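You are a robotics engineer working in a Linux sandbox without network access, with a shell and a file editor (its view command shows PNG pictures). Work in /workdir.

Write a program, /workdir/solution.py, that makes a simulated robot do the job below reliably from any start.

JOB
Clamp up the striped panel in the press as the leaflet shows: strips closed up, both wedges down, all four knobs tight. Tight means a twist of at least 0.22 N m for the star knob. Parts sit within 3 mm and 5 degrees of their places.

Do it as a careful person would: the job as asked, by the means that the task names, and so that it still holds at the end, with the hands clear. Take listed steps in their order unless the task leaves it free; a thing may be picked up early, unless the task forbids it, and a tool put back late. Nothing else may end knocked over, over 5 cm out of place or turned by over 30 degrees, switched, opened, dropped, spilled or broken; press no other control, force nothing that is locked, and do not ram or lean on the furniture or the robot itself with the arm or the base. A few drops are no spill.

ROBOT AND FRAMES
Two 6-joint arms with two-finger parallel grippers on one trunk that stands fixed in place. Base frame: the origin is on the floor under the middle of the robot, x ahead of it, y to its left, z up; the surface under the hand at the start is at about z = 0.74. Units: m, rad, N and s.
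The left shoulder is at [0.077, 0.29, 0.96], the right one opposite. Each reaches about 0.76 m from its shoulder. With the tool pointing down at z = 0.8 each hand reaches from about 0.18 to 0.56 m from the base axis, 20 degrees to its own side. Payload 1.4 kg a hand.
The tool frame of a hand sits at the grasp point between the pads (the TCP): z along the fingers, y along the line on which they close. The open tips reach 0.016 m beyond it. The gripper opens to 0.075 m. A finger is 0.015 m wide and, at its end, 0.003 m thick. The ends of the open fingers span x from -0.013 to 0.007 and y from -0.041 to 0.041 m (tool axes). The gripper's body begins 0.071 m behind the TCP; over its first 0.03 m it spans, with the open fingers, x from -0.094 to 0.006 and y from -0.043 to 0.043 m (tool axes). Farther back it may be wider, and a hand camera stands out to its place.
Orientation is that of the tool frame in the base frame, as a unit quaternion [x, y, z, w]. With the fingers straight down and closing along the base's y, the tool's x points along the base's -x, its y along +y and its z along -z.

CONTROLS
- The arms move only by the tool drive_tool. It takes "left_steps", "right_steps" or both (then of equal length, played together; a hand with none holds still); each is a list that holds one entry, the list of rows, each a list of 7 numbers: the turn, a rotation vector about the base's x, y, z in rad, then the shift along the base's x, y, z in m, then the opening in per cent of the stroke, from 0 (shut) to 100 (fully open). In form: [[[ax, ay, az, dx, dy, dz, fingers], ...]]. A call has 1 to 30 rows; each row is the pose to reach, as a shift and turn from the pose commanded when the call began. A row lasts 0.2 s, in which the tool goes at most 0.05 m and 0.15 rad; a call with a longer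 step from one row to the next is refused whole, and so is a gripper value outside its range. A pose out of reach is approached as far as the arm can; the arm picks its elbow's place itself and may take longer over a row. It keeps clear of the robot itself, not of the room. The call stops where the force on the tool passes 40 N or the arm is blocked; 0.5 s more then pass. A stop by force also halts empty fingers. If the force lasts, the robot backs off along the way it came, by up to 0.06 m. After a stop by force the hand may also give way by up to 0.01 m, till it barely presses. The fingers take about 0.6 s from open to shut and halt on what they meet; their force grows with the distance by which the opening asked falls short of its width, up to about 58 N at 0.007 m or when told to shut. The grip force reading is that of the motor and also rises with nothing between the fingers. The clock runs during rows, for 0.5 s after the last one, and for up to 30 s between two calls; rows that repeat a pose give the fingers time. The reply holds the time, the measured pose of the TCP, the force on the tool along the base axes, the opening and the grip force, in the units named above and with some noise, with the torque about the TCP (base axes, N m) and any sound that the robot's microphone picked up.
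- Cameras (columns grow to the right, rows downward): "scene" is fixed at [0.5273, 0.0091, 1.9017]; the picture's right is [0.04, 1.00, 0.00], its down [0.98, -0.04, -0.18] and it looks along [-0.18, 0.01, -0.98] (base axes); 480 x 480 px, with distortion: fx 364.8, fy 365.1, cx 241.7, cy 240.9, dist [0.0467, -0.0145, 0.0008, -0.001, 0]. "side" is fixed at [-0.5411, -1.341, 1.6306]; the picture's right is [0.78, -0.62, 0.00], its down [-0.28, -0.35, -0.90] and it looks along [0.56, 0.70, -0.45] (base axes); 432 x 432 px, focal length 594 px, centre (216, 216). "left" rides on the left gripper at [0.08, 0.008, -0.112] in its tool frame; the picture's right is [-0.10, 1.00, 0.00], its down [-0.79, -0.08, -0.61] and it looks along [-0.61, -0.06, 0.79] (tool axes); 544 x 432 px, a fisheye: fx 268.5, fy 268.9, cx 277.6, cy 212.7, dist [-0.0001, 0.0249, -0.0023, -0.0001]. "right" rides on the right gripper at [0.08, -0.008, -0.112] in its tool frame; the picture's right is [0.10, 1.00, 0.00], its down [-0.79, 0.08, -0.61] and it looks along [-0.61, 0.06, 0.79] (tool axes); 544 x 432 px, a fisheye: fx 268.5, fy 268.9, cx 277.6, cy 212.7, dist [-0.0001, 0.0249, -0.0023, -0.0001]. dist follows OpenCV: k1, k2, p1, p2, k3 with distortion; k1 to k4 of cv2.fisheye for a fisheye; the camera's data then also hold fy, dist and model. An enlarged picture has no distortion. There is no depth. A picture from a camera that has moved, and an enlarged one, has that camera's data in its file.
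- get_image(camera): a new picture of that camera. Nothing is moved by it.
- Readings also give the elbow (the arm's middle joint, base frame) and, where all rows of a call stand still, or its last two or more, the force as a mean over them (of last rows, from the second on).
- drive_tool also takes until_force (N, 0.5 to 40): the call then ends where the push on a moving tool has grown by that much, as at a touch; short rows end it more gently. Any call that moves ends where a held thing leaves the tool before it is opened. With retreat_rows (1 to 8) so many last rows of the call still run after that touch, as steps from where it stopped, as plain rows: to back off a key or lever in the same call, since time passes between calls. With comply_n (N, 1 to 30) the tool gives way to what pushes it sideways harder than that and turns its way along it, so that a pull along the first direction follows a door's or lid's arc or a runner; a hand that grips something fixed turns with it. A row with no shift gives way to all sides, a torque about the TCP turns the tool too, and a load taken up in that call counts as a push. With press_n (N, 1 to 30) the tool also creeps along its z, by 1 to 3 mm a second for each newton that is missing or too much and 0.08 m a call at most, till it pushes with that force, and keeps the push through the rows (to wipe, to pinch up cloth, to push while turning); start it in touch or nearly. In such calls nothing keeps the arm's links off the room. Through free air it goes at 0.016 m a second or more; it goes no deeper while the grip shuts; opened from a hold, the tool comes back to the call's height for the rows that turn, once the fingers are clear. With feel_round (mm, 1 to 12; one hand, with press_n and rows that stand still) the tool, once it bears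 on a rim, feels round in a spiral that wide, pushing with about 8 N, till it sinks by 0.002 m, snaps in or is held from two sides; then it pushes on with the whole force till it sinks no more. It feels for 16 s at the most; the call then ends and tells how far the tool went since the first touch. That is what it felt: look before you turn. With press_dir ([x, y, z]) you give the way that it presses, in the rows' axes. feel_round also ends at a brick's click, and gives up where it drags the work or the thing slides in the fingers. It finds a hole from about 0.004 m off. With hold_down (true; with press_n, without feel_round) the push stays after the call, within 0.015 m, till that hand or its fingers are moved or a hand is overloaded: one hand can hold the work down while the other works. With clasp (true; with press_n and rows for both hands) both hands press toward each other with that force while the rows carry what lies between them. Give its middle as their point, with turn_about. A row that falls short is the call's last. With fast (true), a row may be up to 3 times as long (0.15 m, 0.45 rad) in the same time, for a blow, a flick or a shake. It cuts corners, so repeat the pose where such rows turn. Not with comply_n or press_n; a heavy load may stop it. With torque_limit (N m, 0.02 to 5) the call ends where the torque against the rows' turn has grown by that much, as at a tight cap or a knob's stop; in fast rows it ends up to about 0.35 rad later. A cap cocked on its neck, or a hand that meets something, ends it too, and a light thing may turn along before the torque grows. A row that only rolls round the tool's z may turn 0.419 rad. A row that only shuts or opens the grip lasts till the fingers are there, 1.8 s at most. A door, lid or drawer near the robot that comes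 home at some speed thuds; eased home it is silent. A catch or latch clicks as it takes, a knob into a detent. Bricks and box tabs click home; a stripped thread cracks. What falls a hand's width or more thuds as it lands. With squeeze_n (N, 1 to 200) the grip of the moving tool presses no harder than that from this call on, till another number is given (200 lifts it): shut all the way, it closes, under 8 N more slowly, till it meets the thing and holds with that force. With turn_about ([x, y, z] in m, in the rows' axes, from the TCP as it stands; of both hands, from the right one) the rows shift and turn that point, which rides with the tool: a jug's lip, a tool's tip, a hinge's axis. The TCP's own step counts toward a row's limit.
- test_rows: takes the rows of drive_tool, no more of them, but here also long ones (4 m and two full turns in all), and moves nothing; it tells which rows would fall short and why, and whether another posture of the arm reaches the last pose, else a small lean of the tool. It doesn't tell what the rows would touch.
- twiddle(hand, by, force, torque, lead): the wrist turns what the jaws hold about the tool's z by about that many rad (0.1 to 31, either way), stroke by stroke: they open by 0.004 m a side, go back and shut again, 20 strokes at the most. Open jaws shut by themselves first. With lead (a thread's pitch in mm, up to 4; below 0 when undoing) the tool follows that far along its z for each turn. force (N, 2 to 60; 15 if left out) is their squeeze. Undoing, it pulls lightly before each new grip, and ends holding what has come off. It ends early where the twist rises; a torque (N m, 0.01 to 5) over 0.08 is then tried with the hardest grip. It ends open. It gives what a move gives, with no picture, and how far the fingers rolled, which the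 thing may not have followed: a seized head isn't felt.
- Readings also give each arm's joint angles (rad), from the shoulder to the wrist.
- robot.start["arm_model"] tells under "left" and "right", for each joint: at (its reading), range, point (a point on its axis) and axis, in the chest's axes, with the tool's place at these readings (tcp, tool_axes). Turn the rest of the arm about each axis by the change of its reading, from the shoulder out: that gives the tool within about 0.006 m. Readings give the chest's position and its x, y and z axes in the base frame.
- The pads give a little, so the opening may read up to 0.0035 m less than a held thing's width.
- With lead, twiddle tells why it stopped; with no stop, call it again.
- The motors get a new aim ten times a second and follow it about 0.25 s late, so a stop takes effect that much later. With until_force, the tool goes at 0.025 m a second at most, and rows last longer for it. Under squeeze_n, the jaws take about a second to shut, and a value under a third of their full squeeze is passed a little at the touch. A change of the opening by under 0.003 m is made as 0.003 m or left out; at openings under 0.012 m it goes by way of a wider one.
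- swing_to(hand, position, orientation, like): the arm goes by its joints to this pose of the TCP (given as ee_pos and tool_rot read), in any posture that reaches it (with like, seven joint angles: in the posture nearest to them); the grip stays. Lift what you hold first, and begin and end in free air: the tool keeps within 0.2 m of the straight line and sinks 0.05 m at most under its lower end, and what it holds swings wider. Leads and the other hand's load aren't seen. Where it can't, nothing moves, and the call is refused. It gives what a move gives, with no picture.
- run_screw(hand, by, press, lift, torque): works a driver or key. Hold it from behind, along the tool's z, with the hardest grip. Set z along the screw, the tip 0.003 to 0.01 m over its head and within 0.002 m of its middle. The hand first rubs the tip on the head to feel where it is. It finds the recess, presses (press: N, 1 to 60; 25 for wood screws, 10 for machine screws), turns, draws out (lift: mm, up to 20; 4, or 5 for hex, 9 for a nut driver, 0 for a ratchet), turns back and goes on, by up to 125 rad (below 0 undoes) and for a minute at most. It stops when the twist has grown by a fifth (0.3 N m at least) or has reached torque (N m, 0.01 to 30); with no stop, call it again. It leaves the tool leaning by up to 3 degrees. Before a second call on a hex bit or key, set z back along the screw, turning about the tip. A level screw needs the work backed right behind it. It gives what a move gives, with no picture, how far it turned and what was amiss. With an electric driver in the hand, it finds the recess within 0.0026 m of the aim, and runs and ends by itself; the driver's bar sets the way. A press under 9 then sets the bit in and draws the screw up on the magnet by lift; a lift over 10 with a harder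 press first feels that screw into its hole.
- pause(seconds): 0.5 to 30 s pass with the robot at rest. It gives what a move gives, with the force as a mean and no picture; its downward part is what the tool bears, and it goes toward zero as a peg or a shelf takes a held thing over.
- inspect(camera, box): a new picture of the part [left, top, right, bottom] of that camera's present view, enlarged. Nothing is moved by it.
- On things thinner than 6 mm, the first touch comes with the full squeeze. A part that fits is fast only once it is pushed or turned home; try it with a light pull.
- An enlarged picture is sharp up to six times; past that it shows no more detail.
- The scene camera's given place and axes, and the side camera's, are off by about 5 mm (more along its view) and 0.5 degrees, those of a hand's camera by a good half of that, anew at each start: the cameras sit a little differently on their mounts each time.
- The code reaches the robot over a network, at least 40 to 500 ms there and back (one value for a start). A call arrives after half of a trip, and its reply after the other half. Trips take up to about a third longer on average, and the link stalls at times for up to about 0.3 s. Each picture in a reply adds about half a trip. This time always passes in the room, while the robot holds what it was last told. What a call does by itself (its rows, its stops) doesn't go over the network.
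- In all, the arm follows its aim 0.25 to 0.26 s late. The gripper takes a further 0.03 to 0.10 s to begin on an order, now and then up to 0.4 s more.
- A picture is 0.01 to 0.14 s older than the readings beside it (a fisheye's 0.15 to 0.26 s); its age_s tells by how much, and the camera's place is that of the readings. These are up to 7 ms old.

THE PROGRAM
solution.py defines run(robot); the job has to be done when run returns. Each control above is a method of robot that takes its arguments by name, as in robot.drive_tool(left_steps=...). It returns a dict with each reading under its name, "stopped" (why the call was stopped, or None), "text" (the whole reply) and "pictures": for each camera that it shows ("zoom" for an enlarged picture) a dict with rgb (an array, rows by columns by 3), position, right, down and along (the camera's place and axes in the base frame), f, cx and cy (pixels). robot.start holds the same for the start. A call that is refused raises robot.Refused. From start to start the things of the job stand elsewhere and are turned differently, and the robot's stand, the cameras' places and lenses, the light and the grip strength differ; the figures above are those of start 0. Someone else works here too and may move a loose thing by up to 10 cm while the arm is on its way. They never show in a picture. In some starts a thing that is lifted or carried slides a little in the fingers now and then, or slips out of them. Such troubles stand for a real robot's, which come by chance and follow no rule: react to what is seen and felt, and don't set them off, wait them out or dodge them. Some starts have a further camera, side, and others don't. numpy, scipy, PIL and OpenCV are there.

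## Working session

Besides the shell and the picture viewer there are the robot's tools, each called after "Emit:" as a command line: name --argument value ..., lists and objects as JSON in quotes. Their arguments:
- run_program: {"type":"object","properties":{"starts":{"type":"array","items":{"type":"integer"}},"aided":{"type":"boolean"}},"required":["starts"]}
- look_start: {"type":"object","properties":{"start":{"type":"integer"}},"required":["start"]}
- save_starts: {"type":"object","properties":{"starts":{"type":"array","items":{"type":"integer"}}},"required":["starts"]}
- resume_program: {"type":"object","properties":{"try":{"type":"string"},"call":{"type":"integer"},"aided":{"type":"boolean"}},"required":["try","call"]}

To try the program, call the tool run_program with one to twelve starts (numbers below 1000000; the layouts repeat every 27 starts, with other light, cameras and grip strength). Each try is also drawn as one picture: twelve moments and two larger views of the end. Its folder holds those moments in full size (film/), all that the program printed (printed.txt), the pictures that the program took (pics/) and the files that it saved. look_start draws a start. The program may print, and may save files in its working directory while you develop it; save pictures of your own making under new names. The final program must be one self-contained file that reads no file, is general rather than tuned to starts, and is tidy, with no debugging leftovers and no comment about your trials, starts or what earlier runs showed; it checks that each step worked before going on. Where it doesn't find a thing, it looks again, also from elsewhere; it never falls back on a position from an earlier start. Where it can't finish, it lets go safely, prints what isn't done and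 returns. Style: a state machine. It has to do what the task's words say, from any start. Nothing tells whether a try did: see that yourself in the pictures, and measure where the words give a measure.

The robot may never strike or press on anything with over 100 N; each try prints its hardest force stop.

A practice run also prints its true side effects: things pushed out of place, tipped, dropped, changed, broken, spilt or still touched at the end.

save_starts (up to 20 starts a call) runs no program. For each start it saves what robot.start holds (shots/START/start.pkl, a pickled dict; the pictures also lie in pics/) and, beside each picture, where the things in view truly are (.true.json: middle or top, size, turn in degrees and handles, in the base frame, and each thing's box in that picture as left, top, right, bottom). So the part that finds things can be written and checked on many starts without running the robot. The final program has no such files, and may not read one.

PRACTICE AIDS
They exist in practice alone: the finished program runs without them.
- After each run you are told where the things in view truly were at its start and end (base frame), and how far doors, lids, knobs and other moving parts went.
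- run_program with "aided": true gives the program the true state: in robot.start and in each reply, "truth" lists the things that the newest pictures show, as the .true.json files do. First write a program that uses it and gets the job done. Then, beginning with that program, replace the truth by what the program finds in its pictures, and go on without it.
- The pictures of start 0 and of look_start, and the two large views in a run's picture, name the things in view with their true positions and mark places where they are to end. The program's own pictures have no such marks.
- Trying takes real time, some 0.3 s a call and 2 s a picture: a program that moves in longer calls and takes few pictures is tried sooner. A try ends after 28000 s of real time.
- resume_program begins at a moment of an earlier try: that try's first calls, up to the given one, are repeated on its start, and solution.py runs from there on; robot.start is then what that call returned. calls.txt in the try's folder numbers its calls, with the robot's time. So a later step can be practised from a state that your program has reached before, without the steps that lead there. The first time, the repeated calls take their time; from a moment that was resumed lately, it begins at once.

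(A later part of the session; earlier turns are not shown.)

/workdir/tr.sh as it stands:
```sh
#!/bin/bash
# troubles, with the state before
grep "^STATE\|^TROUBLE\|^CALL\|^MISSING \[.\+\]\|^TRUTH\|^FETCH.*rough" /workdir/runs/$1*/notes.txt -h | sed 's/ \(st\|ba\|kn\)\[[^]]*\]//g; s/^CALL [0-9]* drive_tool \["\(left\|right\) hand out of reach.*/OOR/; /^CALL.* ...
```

Emit:
run_program --starts '[243,244,245,247,253,266,267,269,257,252]' --aided true

```text
start 243: the program ran to its end; ended at 2498 s after 1189 calls; force stops 0; side effects: none; picture: runs/052_start243/film.png
truly, at the start (base frame, m): wide ash strip middle [0.506, 0.343, 0.749], turned 11.0 degrees; narrow walnut strip middle [0.342, 0.349, 0.749], turned -162.0 degrees; narrow ash strip middle [0.47, -0.206, 0.749], turned -1.0 degrees; wide walnut strip middle [0.393, -0.263, 0.749], turned 3.0 degrees; narrow ash strip middle [0.452, 0.236, 0.749], turned -10.0 degrees; narrow walnut strip middle [0.419, 0.16, 0.749], turned 3.0 degrees; wide ash strip middle [0.425, 0.44, 0.749], turned 179.0 degrees; press wedge middle [0.621, -0.441, 0.763], turned -93.0 degrees; oak clamping bar middle [0.467, -0.337, 0.75], turned -96.0 degrees; press wedge middle [0.311, -0.138, 0.763], turned 19.0 degrees; oak clamping bar middle [0.435, -0.394, 0.75], turned -90.0 degrees; star knob middle [0.442, -0.487, 0.751], turned -8.0 degrees; star knob middle [0.629, -0.222, 0.751], turned -93.0 degrees; star knob middle [0.327, -0.513, 0.751], turned -93.0 degrees; star knob middle [0.286, -0.456, 0.751], turned 7.0 degrees; model divider middle [0.345, -0.623, 0.8], turned -90.0 degrees
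truly, at the end (base frame, m): wide ash strip middle [0.555, -0.019, 0.781], turned -90.0 degrees; narrow walnut strip middle [0.427, -0.02, 0.781], turned 90.0 degrees; narrow ash strip middle [0.504, -0.02, 0.781], turned 90.0 degrees; wide walnut strip middle [0.477, -0.02, 0.781], turned 90.0 degrees; narrow ash strip middle [0.45, -0.021, 0.781], turned -90.0 degrees; narrow walnut strip middle [0.527, -0.02, 0.781], turned -90.0 degrees; wide ash strip middle [0.399, -0.021, 0.781], turned 90.0 degrees; press wedge middle [0.368, -0.12, 0.782], turned -90.0 degrees; oak clamping bar middle [0.465, 0.035, 0.8], turned -90.0 degrees; press wedge middle [0.368, 0.08, 0.782], turned -90.0 degrees; oak clamping bar middle [0.466, -0.075, 0.8], turned -90.0 degrees; star knob middle [0.586, 0.035, 0.821], turned -93.0 degrees; star knob middle [0.344, 0.035, 0.821], turned -153.0 degrees; star knob middle [0.344, -0.075, 0.821], turned -54.0 degrees; star knob middle [0.586, -0.075, 0.821], turned 24.0 degrees; model divider middle [0.345, -0.623, 0.8], turned -90.0 degrees
done: strips closed up, both wedges down, all four knobs tight

start 244: the program ran to its end; ended at 2685 s after 1257 calls; force stops 0; side effects: none; picture: runs/052_start244/film.png
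truly, at the start (base frame, m): wide ash strip middle [0.425, 0.296, 0.749], turned 0.0 degrees; narrow walnut strip middle [0.519, 0.476, 0.749], turned -21.0 degrees; narrow ash strip middle [0.439, -0.21, 0.749], turned 0.0 degrees; wide walnut strip middle [0.425, -0.271, 0.749], turned -1.0 degrees; narrow ash strip middle [0.432, 0.235, 0.749], turned 0.0 degrees; narrow walnut strip middle [0.536, 0.139, 0.749], turned -1.0 degrees; wide ash strip middle [0.425, 0.419, 0.749], turned -180.0 degrees; press wedge middle [0.462, -0.444, 0.763], turned 127.0 degrees; oak clamping bar middle [0.435, -0.336, 0.75], turned -90.0 degrees; press wedge middle [0.604, -0.327, 0.763], turned -109.0 degrees; oak clamping bar middle [0.435, -0.394, 0.75], turned -90.0 degrees; star knob middle [0.283, -0.495, 0.751], turned 73.0 degrees; star knob middle [0.458, -0.523, 0.751], turned -1.0 degrees; star knob middle [0.567, -0.481, 0.751], turned 94.0 degrees; star knob middle [0.375, -0.463, 0.751], turned -10.0 degrees; model divider middle [0.345, -0.623, 0.8], turned -90.0 degrees
truly, at the end (base frame, m): wide ash strip middle [0.555, -0.019, 0.781], turned -90.0 degrees; narrow walnut strip middle [0.527, -0.019, 0.781], turned -90.0 degrees; narrow ash strip middle [0.504, -0.02, 0.781], turned 90.0 degrees; wide walnut strip middle [0.477, -0.02, 0.781], turned 90.0 degrees; narrow ash strip middle [0.45, -0.021, 0.781], turned -90.0 degrees; narrow walnut strip middle [0.427, -0.021, 0.781], turned -90.0 degrees; wide ash strip middle [0.399, -0.021, 0.781], turned 90.0 degrees; press wedge middle [0.367, 0.079, 0.782], turned -90.0 degrees; oak clamping bar middle [0.466, -0.075, 0.8], turned -90.0 degrees; press wedge middle [0.367, -0.118, 0.782], turned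 -90.0 degrees; oak clamping bar middle [0.465, 0.036, 0.8], turned -90.0 degrees; star knob middle [0.586, -0.075, 0.821], turned -47.0 degrees; star knob middle [0.344, -0.075, 0.821], turned 62.0 degrees; star knob middle [0.586, 0.035, 0.821], turned 12.0 degrees; star knob middle [0.344, 0.035, 0.821], turned -3.0 degrees; model divider middle [0.345, -0.623, 0.8], turned -90.0 degrees
done: strips closed up, both wedges down, all four knobs tight

start 245: the program ran to its end; ended at 2257 s after 1139 calls; force stops 0; side effects: none; picture: runs/052_start245/film.png
truly, at the start (base frame, m): wide ash strip middle [0.427, 0.334, 0.749], turned -7.0 degrees; narrow walnut strip middle [0.217, 0.394, 0.749], turned 92.0 degrees; narrow ash strip middle [0.351, -0.216, 0.749], turned 5.0 degrees; wide walnut strip middle [0.46, -0.285, 0.749], turned 1.0 degrees; narrow ash strip middle [0.378, 0.246, 0.749], turned -4.0 degrees; narrow walnut strip middle [0.475, 0.172, 0.749], turned -6.0 degrees; wide ash strip middle [0.468, 0.44, 0.749], turned 178.0 degrees; press wedge middle [0.556, -0.213, 0.763], turned 5.0 degrees; oak clamping bar middle [0.357, -0.341, 0.75], turned -93.0 degrees; press wedge middle [0.613, -0.387, 0.763], turned -123.0 degrees; oak clamping bar middle [0.385, -0.394, 0.75], turned -90.0 degrees; star knob middle [0.402, -0.547, 0.751], turned -28.0 degrees; star knob middle [0.367, -0.466, 0.751], turned 111.0 degrees; star knob middle [0.265, -0.526, 0.751], turned -79.0 degrees; star knob middle [0.607, -0.455, 0.751], turned 117.0 degrees; model divider middle [0.295, -0.623, 0.8], turned -90.0 degrees
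truly, at the end (base frame, m): wide ash strip middle [0.505, -0.02, 0.781], turned -90.0 degrees; narrow walnut strip middle [0.377, -0.02, 0.781], turned -90.0 degrees; narrow ash strip middle [0.454, -0.019, 0.781], turned 90.0 degrees; wide walnut strip middle [0.427, -0.019, 0.781], turned 90.0 degrees; narrow ash strip middle [0.4, -0.02, 0.781], turned -90.0 degrees; narrow walnut strip middle [0.477, -0.02, 0.781], turned -90.0 degrees; wide ash strip middle [0.349, -0.02, 0.781], turned 90.0 degrees; press wedge middle [0.318, -0.12, 0.783], turned -90.0 degrees; oak clamping bar middle [0.416, -0.075, 0.8], turned -90.0 degrees; press wedge middle [0.317, 0.081, 0.785], turned -90.0 degrees; oak clamping bar middle [0.416, 0.035, 0.8], turned -90.0 degrees; star knob middle [0.536, -0.075, 0.821], turned 14.0 degrees; star knob middle [0.294, -0.075, 0.821], turned 172.0 degrees; star knob middle [0.536, 0.035, 0.821], turned -5.0 degrees; star knob middle [0.294, 0.035, 0.821], turned 79.0 degrees; model divider middle [0.295, -0.623, 0.8], turned -90.0 degrees
done: strips closed up, both wedges down, all four knobs tight

start 247: the program ran to its end; ended at 2227 s after 1210 calls; force stops 0; side effects: none; picture: runs/052_start247/film.png
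truly, at the start (base frame, m): wide ash strip middle [0.372, 0.379, 0.749], turned -17.0 degrees; narrow walnut strip middle [0.649, 0.431, 0.749], turned 172.0 degrees; narrow ash strip middle [0.439, -0.158, 0.749], turned 7.0 degrees; wide walnut strip middle [0.445, -0.229, 0.749], turned 3.0 degrees; narrow ash strip middle [0.402, 0.234, 0.749], turned 1.0 degrees; narrow walnut strip middle [0.287, 0.04, 0.749], turned 86.0 degrees; wide ash strip middle [0.53, 0.479, 0.749], turned -175.0 degrees; press wedge middle [0.694, -0.266, 0.763], turned -178.0 degrees; oak clamping bar middle [0.393, -0.299, 0.75], turned -91.0 degrees; press wedge middle [0.363, -0.462, 0.763], turned -2.0 degrees; oak clamping bar middle [0.442, -0.349, 0.75], turned -90.0 degrees; star knob middle [0.326, -0.407, 0.751], turned -108.0 degrees; star knob middle [0.683, -0.33, 0.751], turned 79.0 degrees; star knob middle [0.524, -0.428, 0.751], turned -29.0 degrees; star knob middle [0.273, -0.187, 0.751], turned -5.0 degrees; model divider middle [0.345, -0.573, 0.8], turned -90.0 degrees
truly, at the end (base frame, m): wide ash strip middle [0.555, 0.03, 0.781], turned -90.0 degrees; narrow walnut strip middle [0.427, 0.031, 0.781], turned 90.0 degrees; narrow ash strip middle [0.45, 0.03, 0.781], turned 90.0 degrees; wide walnut strip middle [0.477, 0.03, 0.781], turned 90.0 degrees; narrow ash strip middle [0.504, 0.03, 0.781], turned -90.0 degrees; narrow walnut strip middle [0.527, 0.031, 0.781], turned 90.0 degrees; wide ash strip middle [0.399, 0.03, 0.781], turned 90.0 degrees; press wedge middle [0.368, 0.133, 0.782], turned -90.0 degrees; oak clamping bar middle [0.465, -0.024, 0.8], turned -90.0 degrees; press wedge middle [0.368, -0.069, 0.782], turned -90.0 degrees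; oak clamping bar middle [0.465, 0.086, 0.8], turned -90.0 degrees; star knob middle [0.344, -0.025, 0.821], turned -32.0 degrees; star knob middle [0.586, 0.085, 0.821], turned 29.0 degrees; star knob middle [0.344, 0.085, 0.821], turned -55.0 degrees; star knob middle [0.586, -0.025, 0.821], turned 173.0 degrees; model divider middle [0.345, -0.573, 0.8], turned -90.0 degrees
done: strips closed up, both wedges down, all four knobs tight

start 253: the program ran to its end; ended at 2386 s after 1161 calls; force stops 0; side effects: none; picture: runs/052_start253/film.png
truly, at the start (base frame, m): wide ash strip middle [0.324, 0.386, 0.749], turned 1.0 degrees; narrow walnut strip middle [0.39, 0.262, 0.749], turned -180.0 degrees; narrow ash strip middle [0.448, -0.103, 0.749], turned -1.0 degrees; wide walnut strip middle [0.401, -0.171, 0.749], turned 3.0 degrees; narrow ash strip middle [0.36, 0.312, 0.749], turned 2.0 degrees; narrow walnut strip middle [0.419, 0.438, 0.749], turned -2.0 degrees; wide ash strip middle [0.51, 0.495, 0.749], turned -177.0 degrees; press wedge middle [0.675, -0.257, 0.763], turned -12.0 degrees; oak clamping bar middle [0.351, -0.232, 0.75], turned -92.0 degrees; press wedge middle [0.319, -0.366, 0.763], turned -28.0 degrees; oak clamping bar middle [0.335, -0.289, 0.75], turned -94.0 degrees; star knob middle [0.387, -0.462, 0.751], turned 21.0 degrees; star knob middle [0.505, -0.298, 0.751], turned -93.0 degrees; star knob middle [0.259, -0.45, 0.751], turned 89.0 degrees; star knob middle [0.574, -0.25, 0.751], turned -146.0 degrees; model divider middle [0.295, -0.523, 0.8], turned -90.0 degrees
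truly, at the end (base frame, m): wide ash strip middle [0.505, 0.079, 0.781], turned -90.0 degrees; narrow walnut strip middle [0.477, 0.08, 0.781], turned 90.0 degrees; narrow ash strip middle [0.454, 0.08, 0.781], turned 90.0 degrees; wide walnut strip middle [0.427, 0.079, 0.781], turned 90.0 degrees; narrow ash strip middle [0.4, 0.08, 0.781], turned -90.0 degrees; narrow walnut strip middle [0.377, 0.081, 0.781], turned -90.0 degrees; wide ash strip middle [0.349, 0.08, 0.781], turned 90.0 degrees; press wedge middle [0.317, 0.18, 0.782], turned -90.0 degrees; oak clamping bar middle [0.415, 0.025, 0.8], turned -90.0 degrees; press wedge middle [0.318, -0.02, 0.782], turned -90.0 degrees; oak clamping bar middle [0.415, 0.135, 0.8], turned -90.0 degrees; star knob middle [0.536, 0.135, 0.821], turned 79.0 degrees; star knob middle [0.294, 0.025, 0.821], turned -94.0 degrees; star knob middle [0.294, 0.135, 0.821], turned 141.0 degrees; star knob middle [0.536, 0.025, 0.821], turned 153.0 degrees; model divider middle [0.295, -0.523, 0.8], turned -90.0 degrees
done: strips closed up, both wedges down, all four knobs tight

start 266: the program ran to its end; ended at 453 s after 309 calls; force stops 0; side effects: none; picture: runs/052_start266/film.png
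truly, at the start (base frame, m): wide ash strip middle [0.352, 0.34, 0.749], turned 1.0 degrees; narrow walnut strip middle [0.476, 0.423, 0.749], turned -159.0 degrees; narrow ash strip middle [0.391, -0.153, 0.749], turned 2.0 degrees; wide walnut strip middle [0.363, -0.22, 0.749], turned -1.0 degrees; narrow ash strip middle [0.383, 0.278, 0.749], turned 3.0 degrees; narrow walnut strip middle [0.358, 0.215, 0.749], turned -173.0 degrees; wide ash strip middle [0.342, 0.476, 0.749], turned -179.0 degrees; press wedge middle [0.662, -0.272, 0.763], turned 173.0 degrees; oak clamping bar middle [0.343, -0.269, 0.75], turned -89.0 degrees; press wedge middle [0.404, -0.454, 0.763], turned 38.0 degrees; oak clamping bar middle [0.382, -0.345, 0.75], turned -82.0 degrees; star knob middle [0.47, -0.492, 0.751], turned 62.0 degrees; star knob middle [0.253, -0.475, 0.751], turned 160.0 degrees; star knob middle [0.616, -0.206, 0.751], turned -75.0 degrees; star knob middle [0.576, -0.272, 0.751], turned 107.0 degrees; model divider middle [0.295, -0.573, 0.8], turned -90.0 degrees
truly, at the end (base frame, m): wide ash strip middle [0.498, 0.029, 0.781], turned -90.0 degrees; narrow walnut strip middle [0.476, 0.423, 0.749], turned -159.0 degrees; narrow ash strip middle [0.378, -0.145, 0.753], turned 6.0 degrees; wide walnut strip middle [0.42, 0.03, 0.781], turned 90.0 degrees; narrow ash strip middle [0.447, 0.029, 0.781], turned -90.0 degrees; narrow walnut strip middle [0.47, 0.03, 0.781], turned 90.0 degrees; wide ash strip middle [0.342, 0.476, 0.749], turned -179.0 degrees; press wedge middle [0.662, -0.272, 0.763], turned 173.0 degrees; oak clamping bar middle [0.343, -0.269, 0.75], turned -89.0 degrees; press wedge middle [0.404, -0.454, 0.763], turned 38.0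 degrees; oak clamping bar middle [0.382, -0.345, 0.75], turned -82.0 degrees; star knob middle [0.47, -0.492, 0.751], turned 62.0 degrees; star knob middle [0.253, -0.475, 0.751], turned 160.0 degrees; star knob middle [0.616, -0.206, 0.751], turned -75.0 degrees; star knob middle [0.576, -0.272, 0.751], turned 107.0 degrees; model divider middle [0.295, -0.573, 0.8], turned -90.0 degrees
not done: laying the strips, setting the wedges, pushing the wedges down, laying the bars, putting on the knobs, tightening the knobs, the last check (the fingers missed the narrow ash)

start 267: the program ran to its end; ended at 2223 s after 1225 calls; force stops 0; side effects: none; picture: runs/052_start267/film.png
truly, at the start (base frame, m): wide ash strip middle [0.475, 0.296, 0.749], turned 0.0 degrees; narrow walnut strip middle [0.634, 0.43, 0.749], turned -125.0 degrees; narrow ash strip middle [0.489, -0.21, 0.749], turned 0.0 degrees; wide walnut strip middle [0.475, -0.271, 0.749], turned -1.0 degrees; narrow ash strip middle [0.482, 0.235, 0.749], turned 0.0 degrees; narrow walnut strip middle [0.324, -0.068, 0.749], turned 84.0 degrees; wide ash strip middle [0.475, 0.419, 0.749], turned -180.0 degrees; press wedge middle [0.549, -0.443, 0.763], turned 34.0 degrees; oak clamping bar middle [0.485, -0.336, 0.75], turned -90.0 degrees; press wedge middle [0.663, -0.432, 0.763], turned -96.0 degrees; oak clamping bar middle [0.485, -0.394, 0.75], turned -90.0 degrees; star knob middle [0.478, -0.552, 0.751], turned 81.0 degrees; star knob middle [0.367, -0.524, 0.751], turned -117.0 degrees; star knob middle [0.318, -0.253, 0.751], turned -17.0 degrees; star knob middle [0.681, -0.272, 0.751], turned -89.0 degrees; model divider middle [0.395, -0.623, 0.8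], turned -90.0 degrees
truly, at the end (base frame, m): wide ash strip middle [0.605, -0.02, 0.781], turned -90.0 degrees; narrow walnut strip middle [0.477, -0.02, 0.781], turned 90.0 degrees; narrow ash strip middle [0.554, -0.019, 0.781], turned 90.0 degrees; wide walnut strip middle [0.527, -0.02, 0.781], turned 90.0 degrees; narrow ash strip middle [0.5, -0.021, 0.781], turned -90.0 degrees; narrow walnut strip middle [0.577, -0.02, 0.781], turned 90.0 degrees; wide ash strip middle [0.449, -0.021, 0.781], turned 90.0 degrees; press wedge middle [0.417, 0.081, 0.782], turned -90.0 degrees; oak clamping bar middle [0.515, -0.075, 0.8], turned -90.0 degrees; press wedge middle [0.417, -0.119, 0.784], turned -90.0 degrees; oak clamping bar middle [0.516, 0.036, 0.8], turned -90.0 degrees; star knob middle [0.394, 0.035, 0.821], turned 62.0 degrees; star knob middle [0.394, -0.075, 0.821], turned -102.0 degrees; star knob middle [0.636, 0.035, 0.821], turned -74.0 degrees; star knob middle [0.636, -0.075, 0.821], turned -178.0 degrees; model divider middle [0.395, -0.623, 0.8], turned -90.0 degrees
done: strips closed up, both wedges down, all four knobs tight

start 269: the program ran to its end; ended at 2493 s after 1372 calls; force stops 0; side effects: none; picture: runs/052_start269/film.png
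truly, at the start (base frame, m): wide ash strip middle [0.503, 0.347, 0.749], turned -1.0 degrees; narrow walnut strip middle [0.421, 0.406, 0.749], turned -176.0 degrees; narrow ash strip middle [0.47, -0.154, 0.749], turned 0.0 degrees; wide walnut strip middle [0.47, -0.226, 0.749], turned -3.0 degrees; narrow ash strip middle [0.497, 0.24, 0.749], turned 7.0 degrees; narrow walnut strip middle [0.329, 0.227, 0.749], turned -91.0 degrees; wide ash strip middle [0.498, 0.493, 0.749], turned 180.0 degrees; press wedge middle [0.66, -0.317, 0.763], turned 121.0 degrees; oak clamping bar middle [0.478, -0.291, 0.75], turned -94.0 degrees; press wedge middle [0.695, -0.075, 0.763], turned 95.0 degrees; oak clamping bar middle [0.485, -0.344, 0.75], turned -90.0 degrees; star knob middle [0.576, -0.403, 0.751], turned 105.0 degrees; star knob middle [0.64, -0.458, 0.751], turned -60.0 degrees; star knob middle [0.654, -0.253, 0.751], turned -25.0 degrees; star knob middle [0.358, -0.419, 0.751], turned 116.0 degrees; model divider middle [0.395, -0.573, 0.8], turned -90.0 degrees
truly, at the end (base frame, m): wide ash strip middle [0.605, 0.03, 0.781], turned -90.0 degrees; narrow walnut strip middle [0.477, 0.03, 0.781], turned 90.0 degrees; narrow ash strip middle [0.5, 0.03, 0.781], turned 90.0 degrees; wide walnut strip middle [0.527, 0.03, 0.781], turned 90.0 degrees; narrow ash strip middle [0.554, 0.03, 0.781], turned -90.0 degrees; narrow walnut strip middle [0.577, 0.03, 0.781], turned -90.0 degrees; wide ash strip middle [0.449, 0.03, 0.781], turned 90.0 degrees; press wedge middle [0.417, -0.069, 0.783], turned -90.0 degrees; oak clamping bar middle [0.515, 0.086, 0.8], turned -90.0 degrees; press wedge middle [0.417, 0.13, 0.784], turned -90.0 degrees;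 oak clamping bar middle [0.515, -0.025, 0.8], turned -90.0 degrees; star knob middle [0.636, -0.025, 0.821], turned 63.0 degrees; star knob middle [0.394, 0.085, 0.821], turned -106.0 degrees; star knob middle [0.394, -0.025, 0.821], turned -59.0 degrees; star knob middle [0.636, 0.085, 0.821], turned 83.0 degrees; model divider middle [0.395, -0.573, 0.8], turned -90.0 degrees
done: strips closed up, both wedges down, all four knobs tight

start 257: the program ran to its end; ended at 3033 s after 1588 calls; force stops 0; side effects: none; picture: runs/052_start257/film.png
truly, at the start (base frame, m): wide ash strip middle [0.478, 0.408, 0.749], turned 5.0 degrees; narrow walnut strip middle [0.54, 0.559, 0.749], turned 165.0 degrees; narrow ash strip middle [0.49, -0.111, 0.749], turned -3.0 degrees; wide walnut strip middle [0.525, -0.171, 0.749], turned -1.0 degrees; narrow ash strip middle [0.536, 0.341, 0.749], turned -2.0 degrees; narrow walnut strip middle [0.506, 0.27, 0.749], turned 9.0 degrees; wide ash strip middle [0.489, 0.517, 0.749], turned 174.0 degrees; press wedge middle [0.723, 0.006, 0.763], turned 40.0 degrees; oak clamping bar middle [0.513, -0.247, 0.75], turned -89.0 degrees; press wedge middle [0.456, -0.343, 0.763], turned -49.0 degrees; oak clamping bar middle [0.535, -0.294, 0.75], turned -90.0 degrees; star knob middle [0.377, -0.344, 0.751], turned -177.0 degrees; star knob middle [0.362, -0.174, 0.751], turned 63.0 degrees; star knob middle [0.777, -0.217, 0.751], turned 130.0 degrees; star knob middle [0.411, -0.398, 0.751], turned -89.0 degrees; model divider middle [0.445, -0.523, 0.8], turned -90.0 degrees
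truly, at the end (base frame, m): wide ash strip middle [0.655, 0.08, 0.781], turned -90.0 degrees; narrow walnut strip middle [0.527, 0.08, 0.781], turned 90.0 degrees; narrow ash strip middle [0.55, 0.08, 0.781], turned -90.0 degrees; wide walnut strip middle [0.577, 0.08, 0.781], turned 90.0 degrees; narrow ash strip middle [0.604, 0.081, 0.781], turned -90.0 degrees; narrow walnut strip middle [0.627, 0.081, 0.781], turned -90.0 degrees; wide ash strip middle [0.499, 0.08, 0.781], turned 90.0 degrees; press wedge middle [0.467, 0.179, 0.784], turned -90.0 degrees; oak clamping bar middle [0.564, 0.026, 0.8], turned -90.0 degrees; press wedge middle [0.467, -0.019, 0.784], turned -90.0 degrees; oak clamping bar middle [0.565, 0.136, 0.8], turned -90.0 degrees; star knob middle [0.686, 0.135, 0.821], turned 152.0 degrees; star knob middle [0.686, 0.025, 0.821], turned 3.0 degrees; star knob middle [0.444, 0.135, 0.821], turned 68.0 degrees; star knob middle [0.444, 0.025, 0.821], turned -120.0 degrees; model divider middle [0.445, -0.523, 0.8], turned -90.0 degrees
done: strips closed up, both wedges down, all four knobs tight

start 252: the program ran to its end; ended at 2206 s after 1255 calls; force stops 0; side effects: none; picture: runs/052_start252/film.png
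truly, at the start (base frame, m): wide ash strip middle [0.389, 0.245, 0.749], turned -3.0 degrees; narrow walnut strip middle [0.373, 0.333, 0.749], turned 9.0 degrees; narrow ash strip middle [0.514, -0.281, 0.749], turned 3.0 degrees; wide walnut strip middle [0.44, -0.335, 0.749], turned 0.0 degrees; narrow ash strip middle [0.432, 0.185, 0.749], turned 0.0 degrees; narrow walnut strip middle [0.47, 0.13, 0.749], turned -5.0 degrees; wide ash strip middle [0.454, 0.383, 0.749], turned -179.0 degrees; press wedge middle [0.662, -0.169, 0.763], turned -6.0 degrees; oak clamping bar middle [0.433, -0.391, 0.75], turned -87.0 degrees; press wedge middle [0.722, -0.435, 0.763], turned -92.0 degrees; oak clamping bar middle [0.461, -0.474, 0.75], turned -83.0 degrees; star knob middle [0.265, -0.331, 0.751], turned 111.0 degrees; star knob middle [0.683, -0.494, 0.751], turned 162.0 degrees; star knob middle [0.408, -0.585, 0.751], turned 140.0 degrees; star knob middle [0.273, -0.472, 0.751], turned 24.0 degrees
truly, at the end (base frame, m): wide ash strip middle [0.555, -0.07, 0.781], turned -90.0 degrees; narrow walnut strip middle [0.427, -0.07, 0.781], turned -90.0 degrees; narrow ash strip middle [0.504, -0.07, 0.781], turned 90.0 degrees; wide walnut strip middle [0.477, -0.071, 0.781], turned 90.0 degrees; narrow ash strip middle [0.45, -0.071, 0.781], turned -90.0 degrees; narrow walnut strip middle [0.527, -0.07, 0.781], turned -90.0 degrees; wide ash strip middle [0.399, -0.07, 0.781], turned 90.0 degrees; press wedge middle [0.367, 0.03, 0.785], turned -90.0 degrees; oak clamping bar middle [0.465, -0.125, 0.8], turned -90.0 degrees; press wedge middle [0.367, -0.171, 0.784], turned -90.0 degrees; oak clamping bar middle [0.465, -0.015, 0.8], turned -90.0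 degrees; star knob middle [0.344, -0.125, 0.821], turned -157.0 degrees; star knob middle [0.344, -0.015, 0.821], turned -148.0 degrees; star knob middle [0.586, -0.015, 0.821], turned 63.0 degrees; star knob middle [0.586, -0.125, 0.821], turned 94.0 degrees; model divider middle [0.345, -0.673, 0.8], turned -90.0 degrees
done: strips closed up, both wedges down, all four knobs tight
```

```bash
cd /workdir; ./tr.sh 052_start266 200 | tail -80; ls runs/052_start266 | head -80
```

```text
LAY_STRIP 110: TROUBLE the right arm stopped: the held thing left the tool
LAY_STRIP 194: TROUBLE the fingers missed the narrow ash
LAY_STRIP 217: TROUBLE a narrow ash has been moved
LAY_STRIP 240: TROUBLE the fingers missed the narrow ash
LAY_STRIP 260: TROUBLE the fingers missed the narrow ash
LAY_STRIP 280: TROUBLE the fingers missed the narrow ash
LAY_STRIP 300: TROUBLE the fingers missed the narrow ash
calls.txt
ck_0.pkl
ck_11.pkl
ck_110.pkl
ck_123.pkl
ck_125.pkl
ck_136.pkl
ck_153.pkl
ck_164.pkl
ck_183.pkl
ck_194.pkl
ck_200.pkl
ck_204.pkl
ck_21.pkl
ck_217.pkl
ck_224.pkl
ck_227.pkl
ck_240.pkl
ck_246.pkl
ck_249.pkl
ck_260.pkl
ck_266.pkl
ck_269.pkl
ck_280.pkl
ck_286.pkl
ck_289.pkl
ck_300.pkl
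ck_306.pkl
ck_34.pkl
ck_66.pkl
ck_82.pkl
ck_99.pkl
film
film.png
m001.jpg
m002.jpg
m003.jpg
m004.jpg
m005.jpg
m006.jpg
m007.jpg
m008.jpg
m009.jpg
m010.jpg
m011.jpg
m012.jpg
m013.jpg
m014.jpg
m015.jpg
m016.jpg
m017.jpg
m018.jpg
m019.jpg
m020.jpg
m021.jpg
m022.jpg
m023.jpg
m024.jpg
m025.jpg
m026.jpg
m027.jpg
m028.jpg
m029.jpg
m030.jpg
m031.jpg
m032.jpg
m033.jpg
m034.jpg
m035.jpg
m036.jpg
m037.jpg
m038.jpg
m039.jpg
m040.jpg
m041.jpg
m042.jpg
m043.jpg
m044.jpg
m045.jpg
m046.jpg
```

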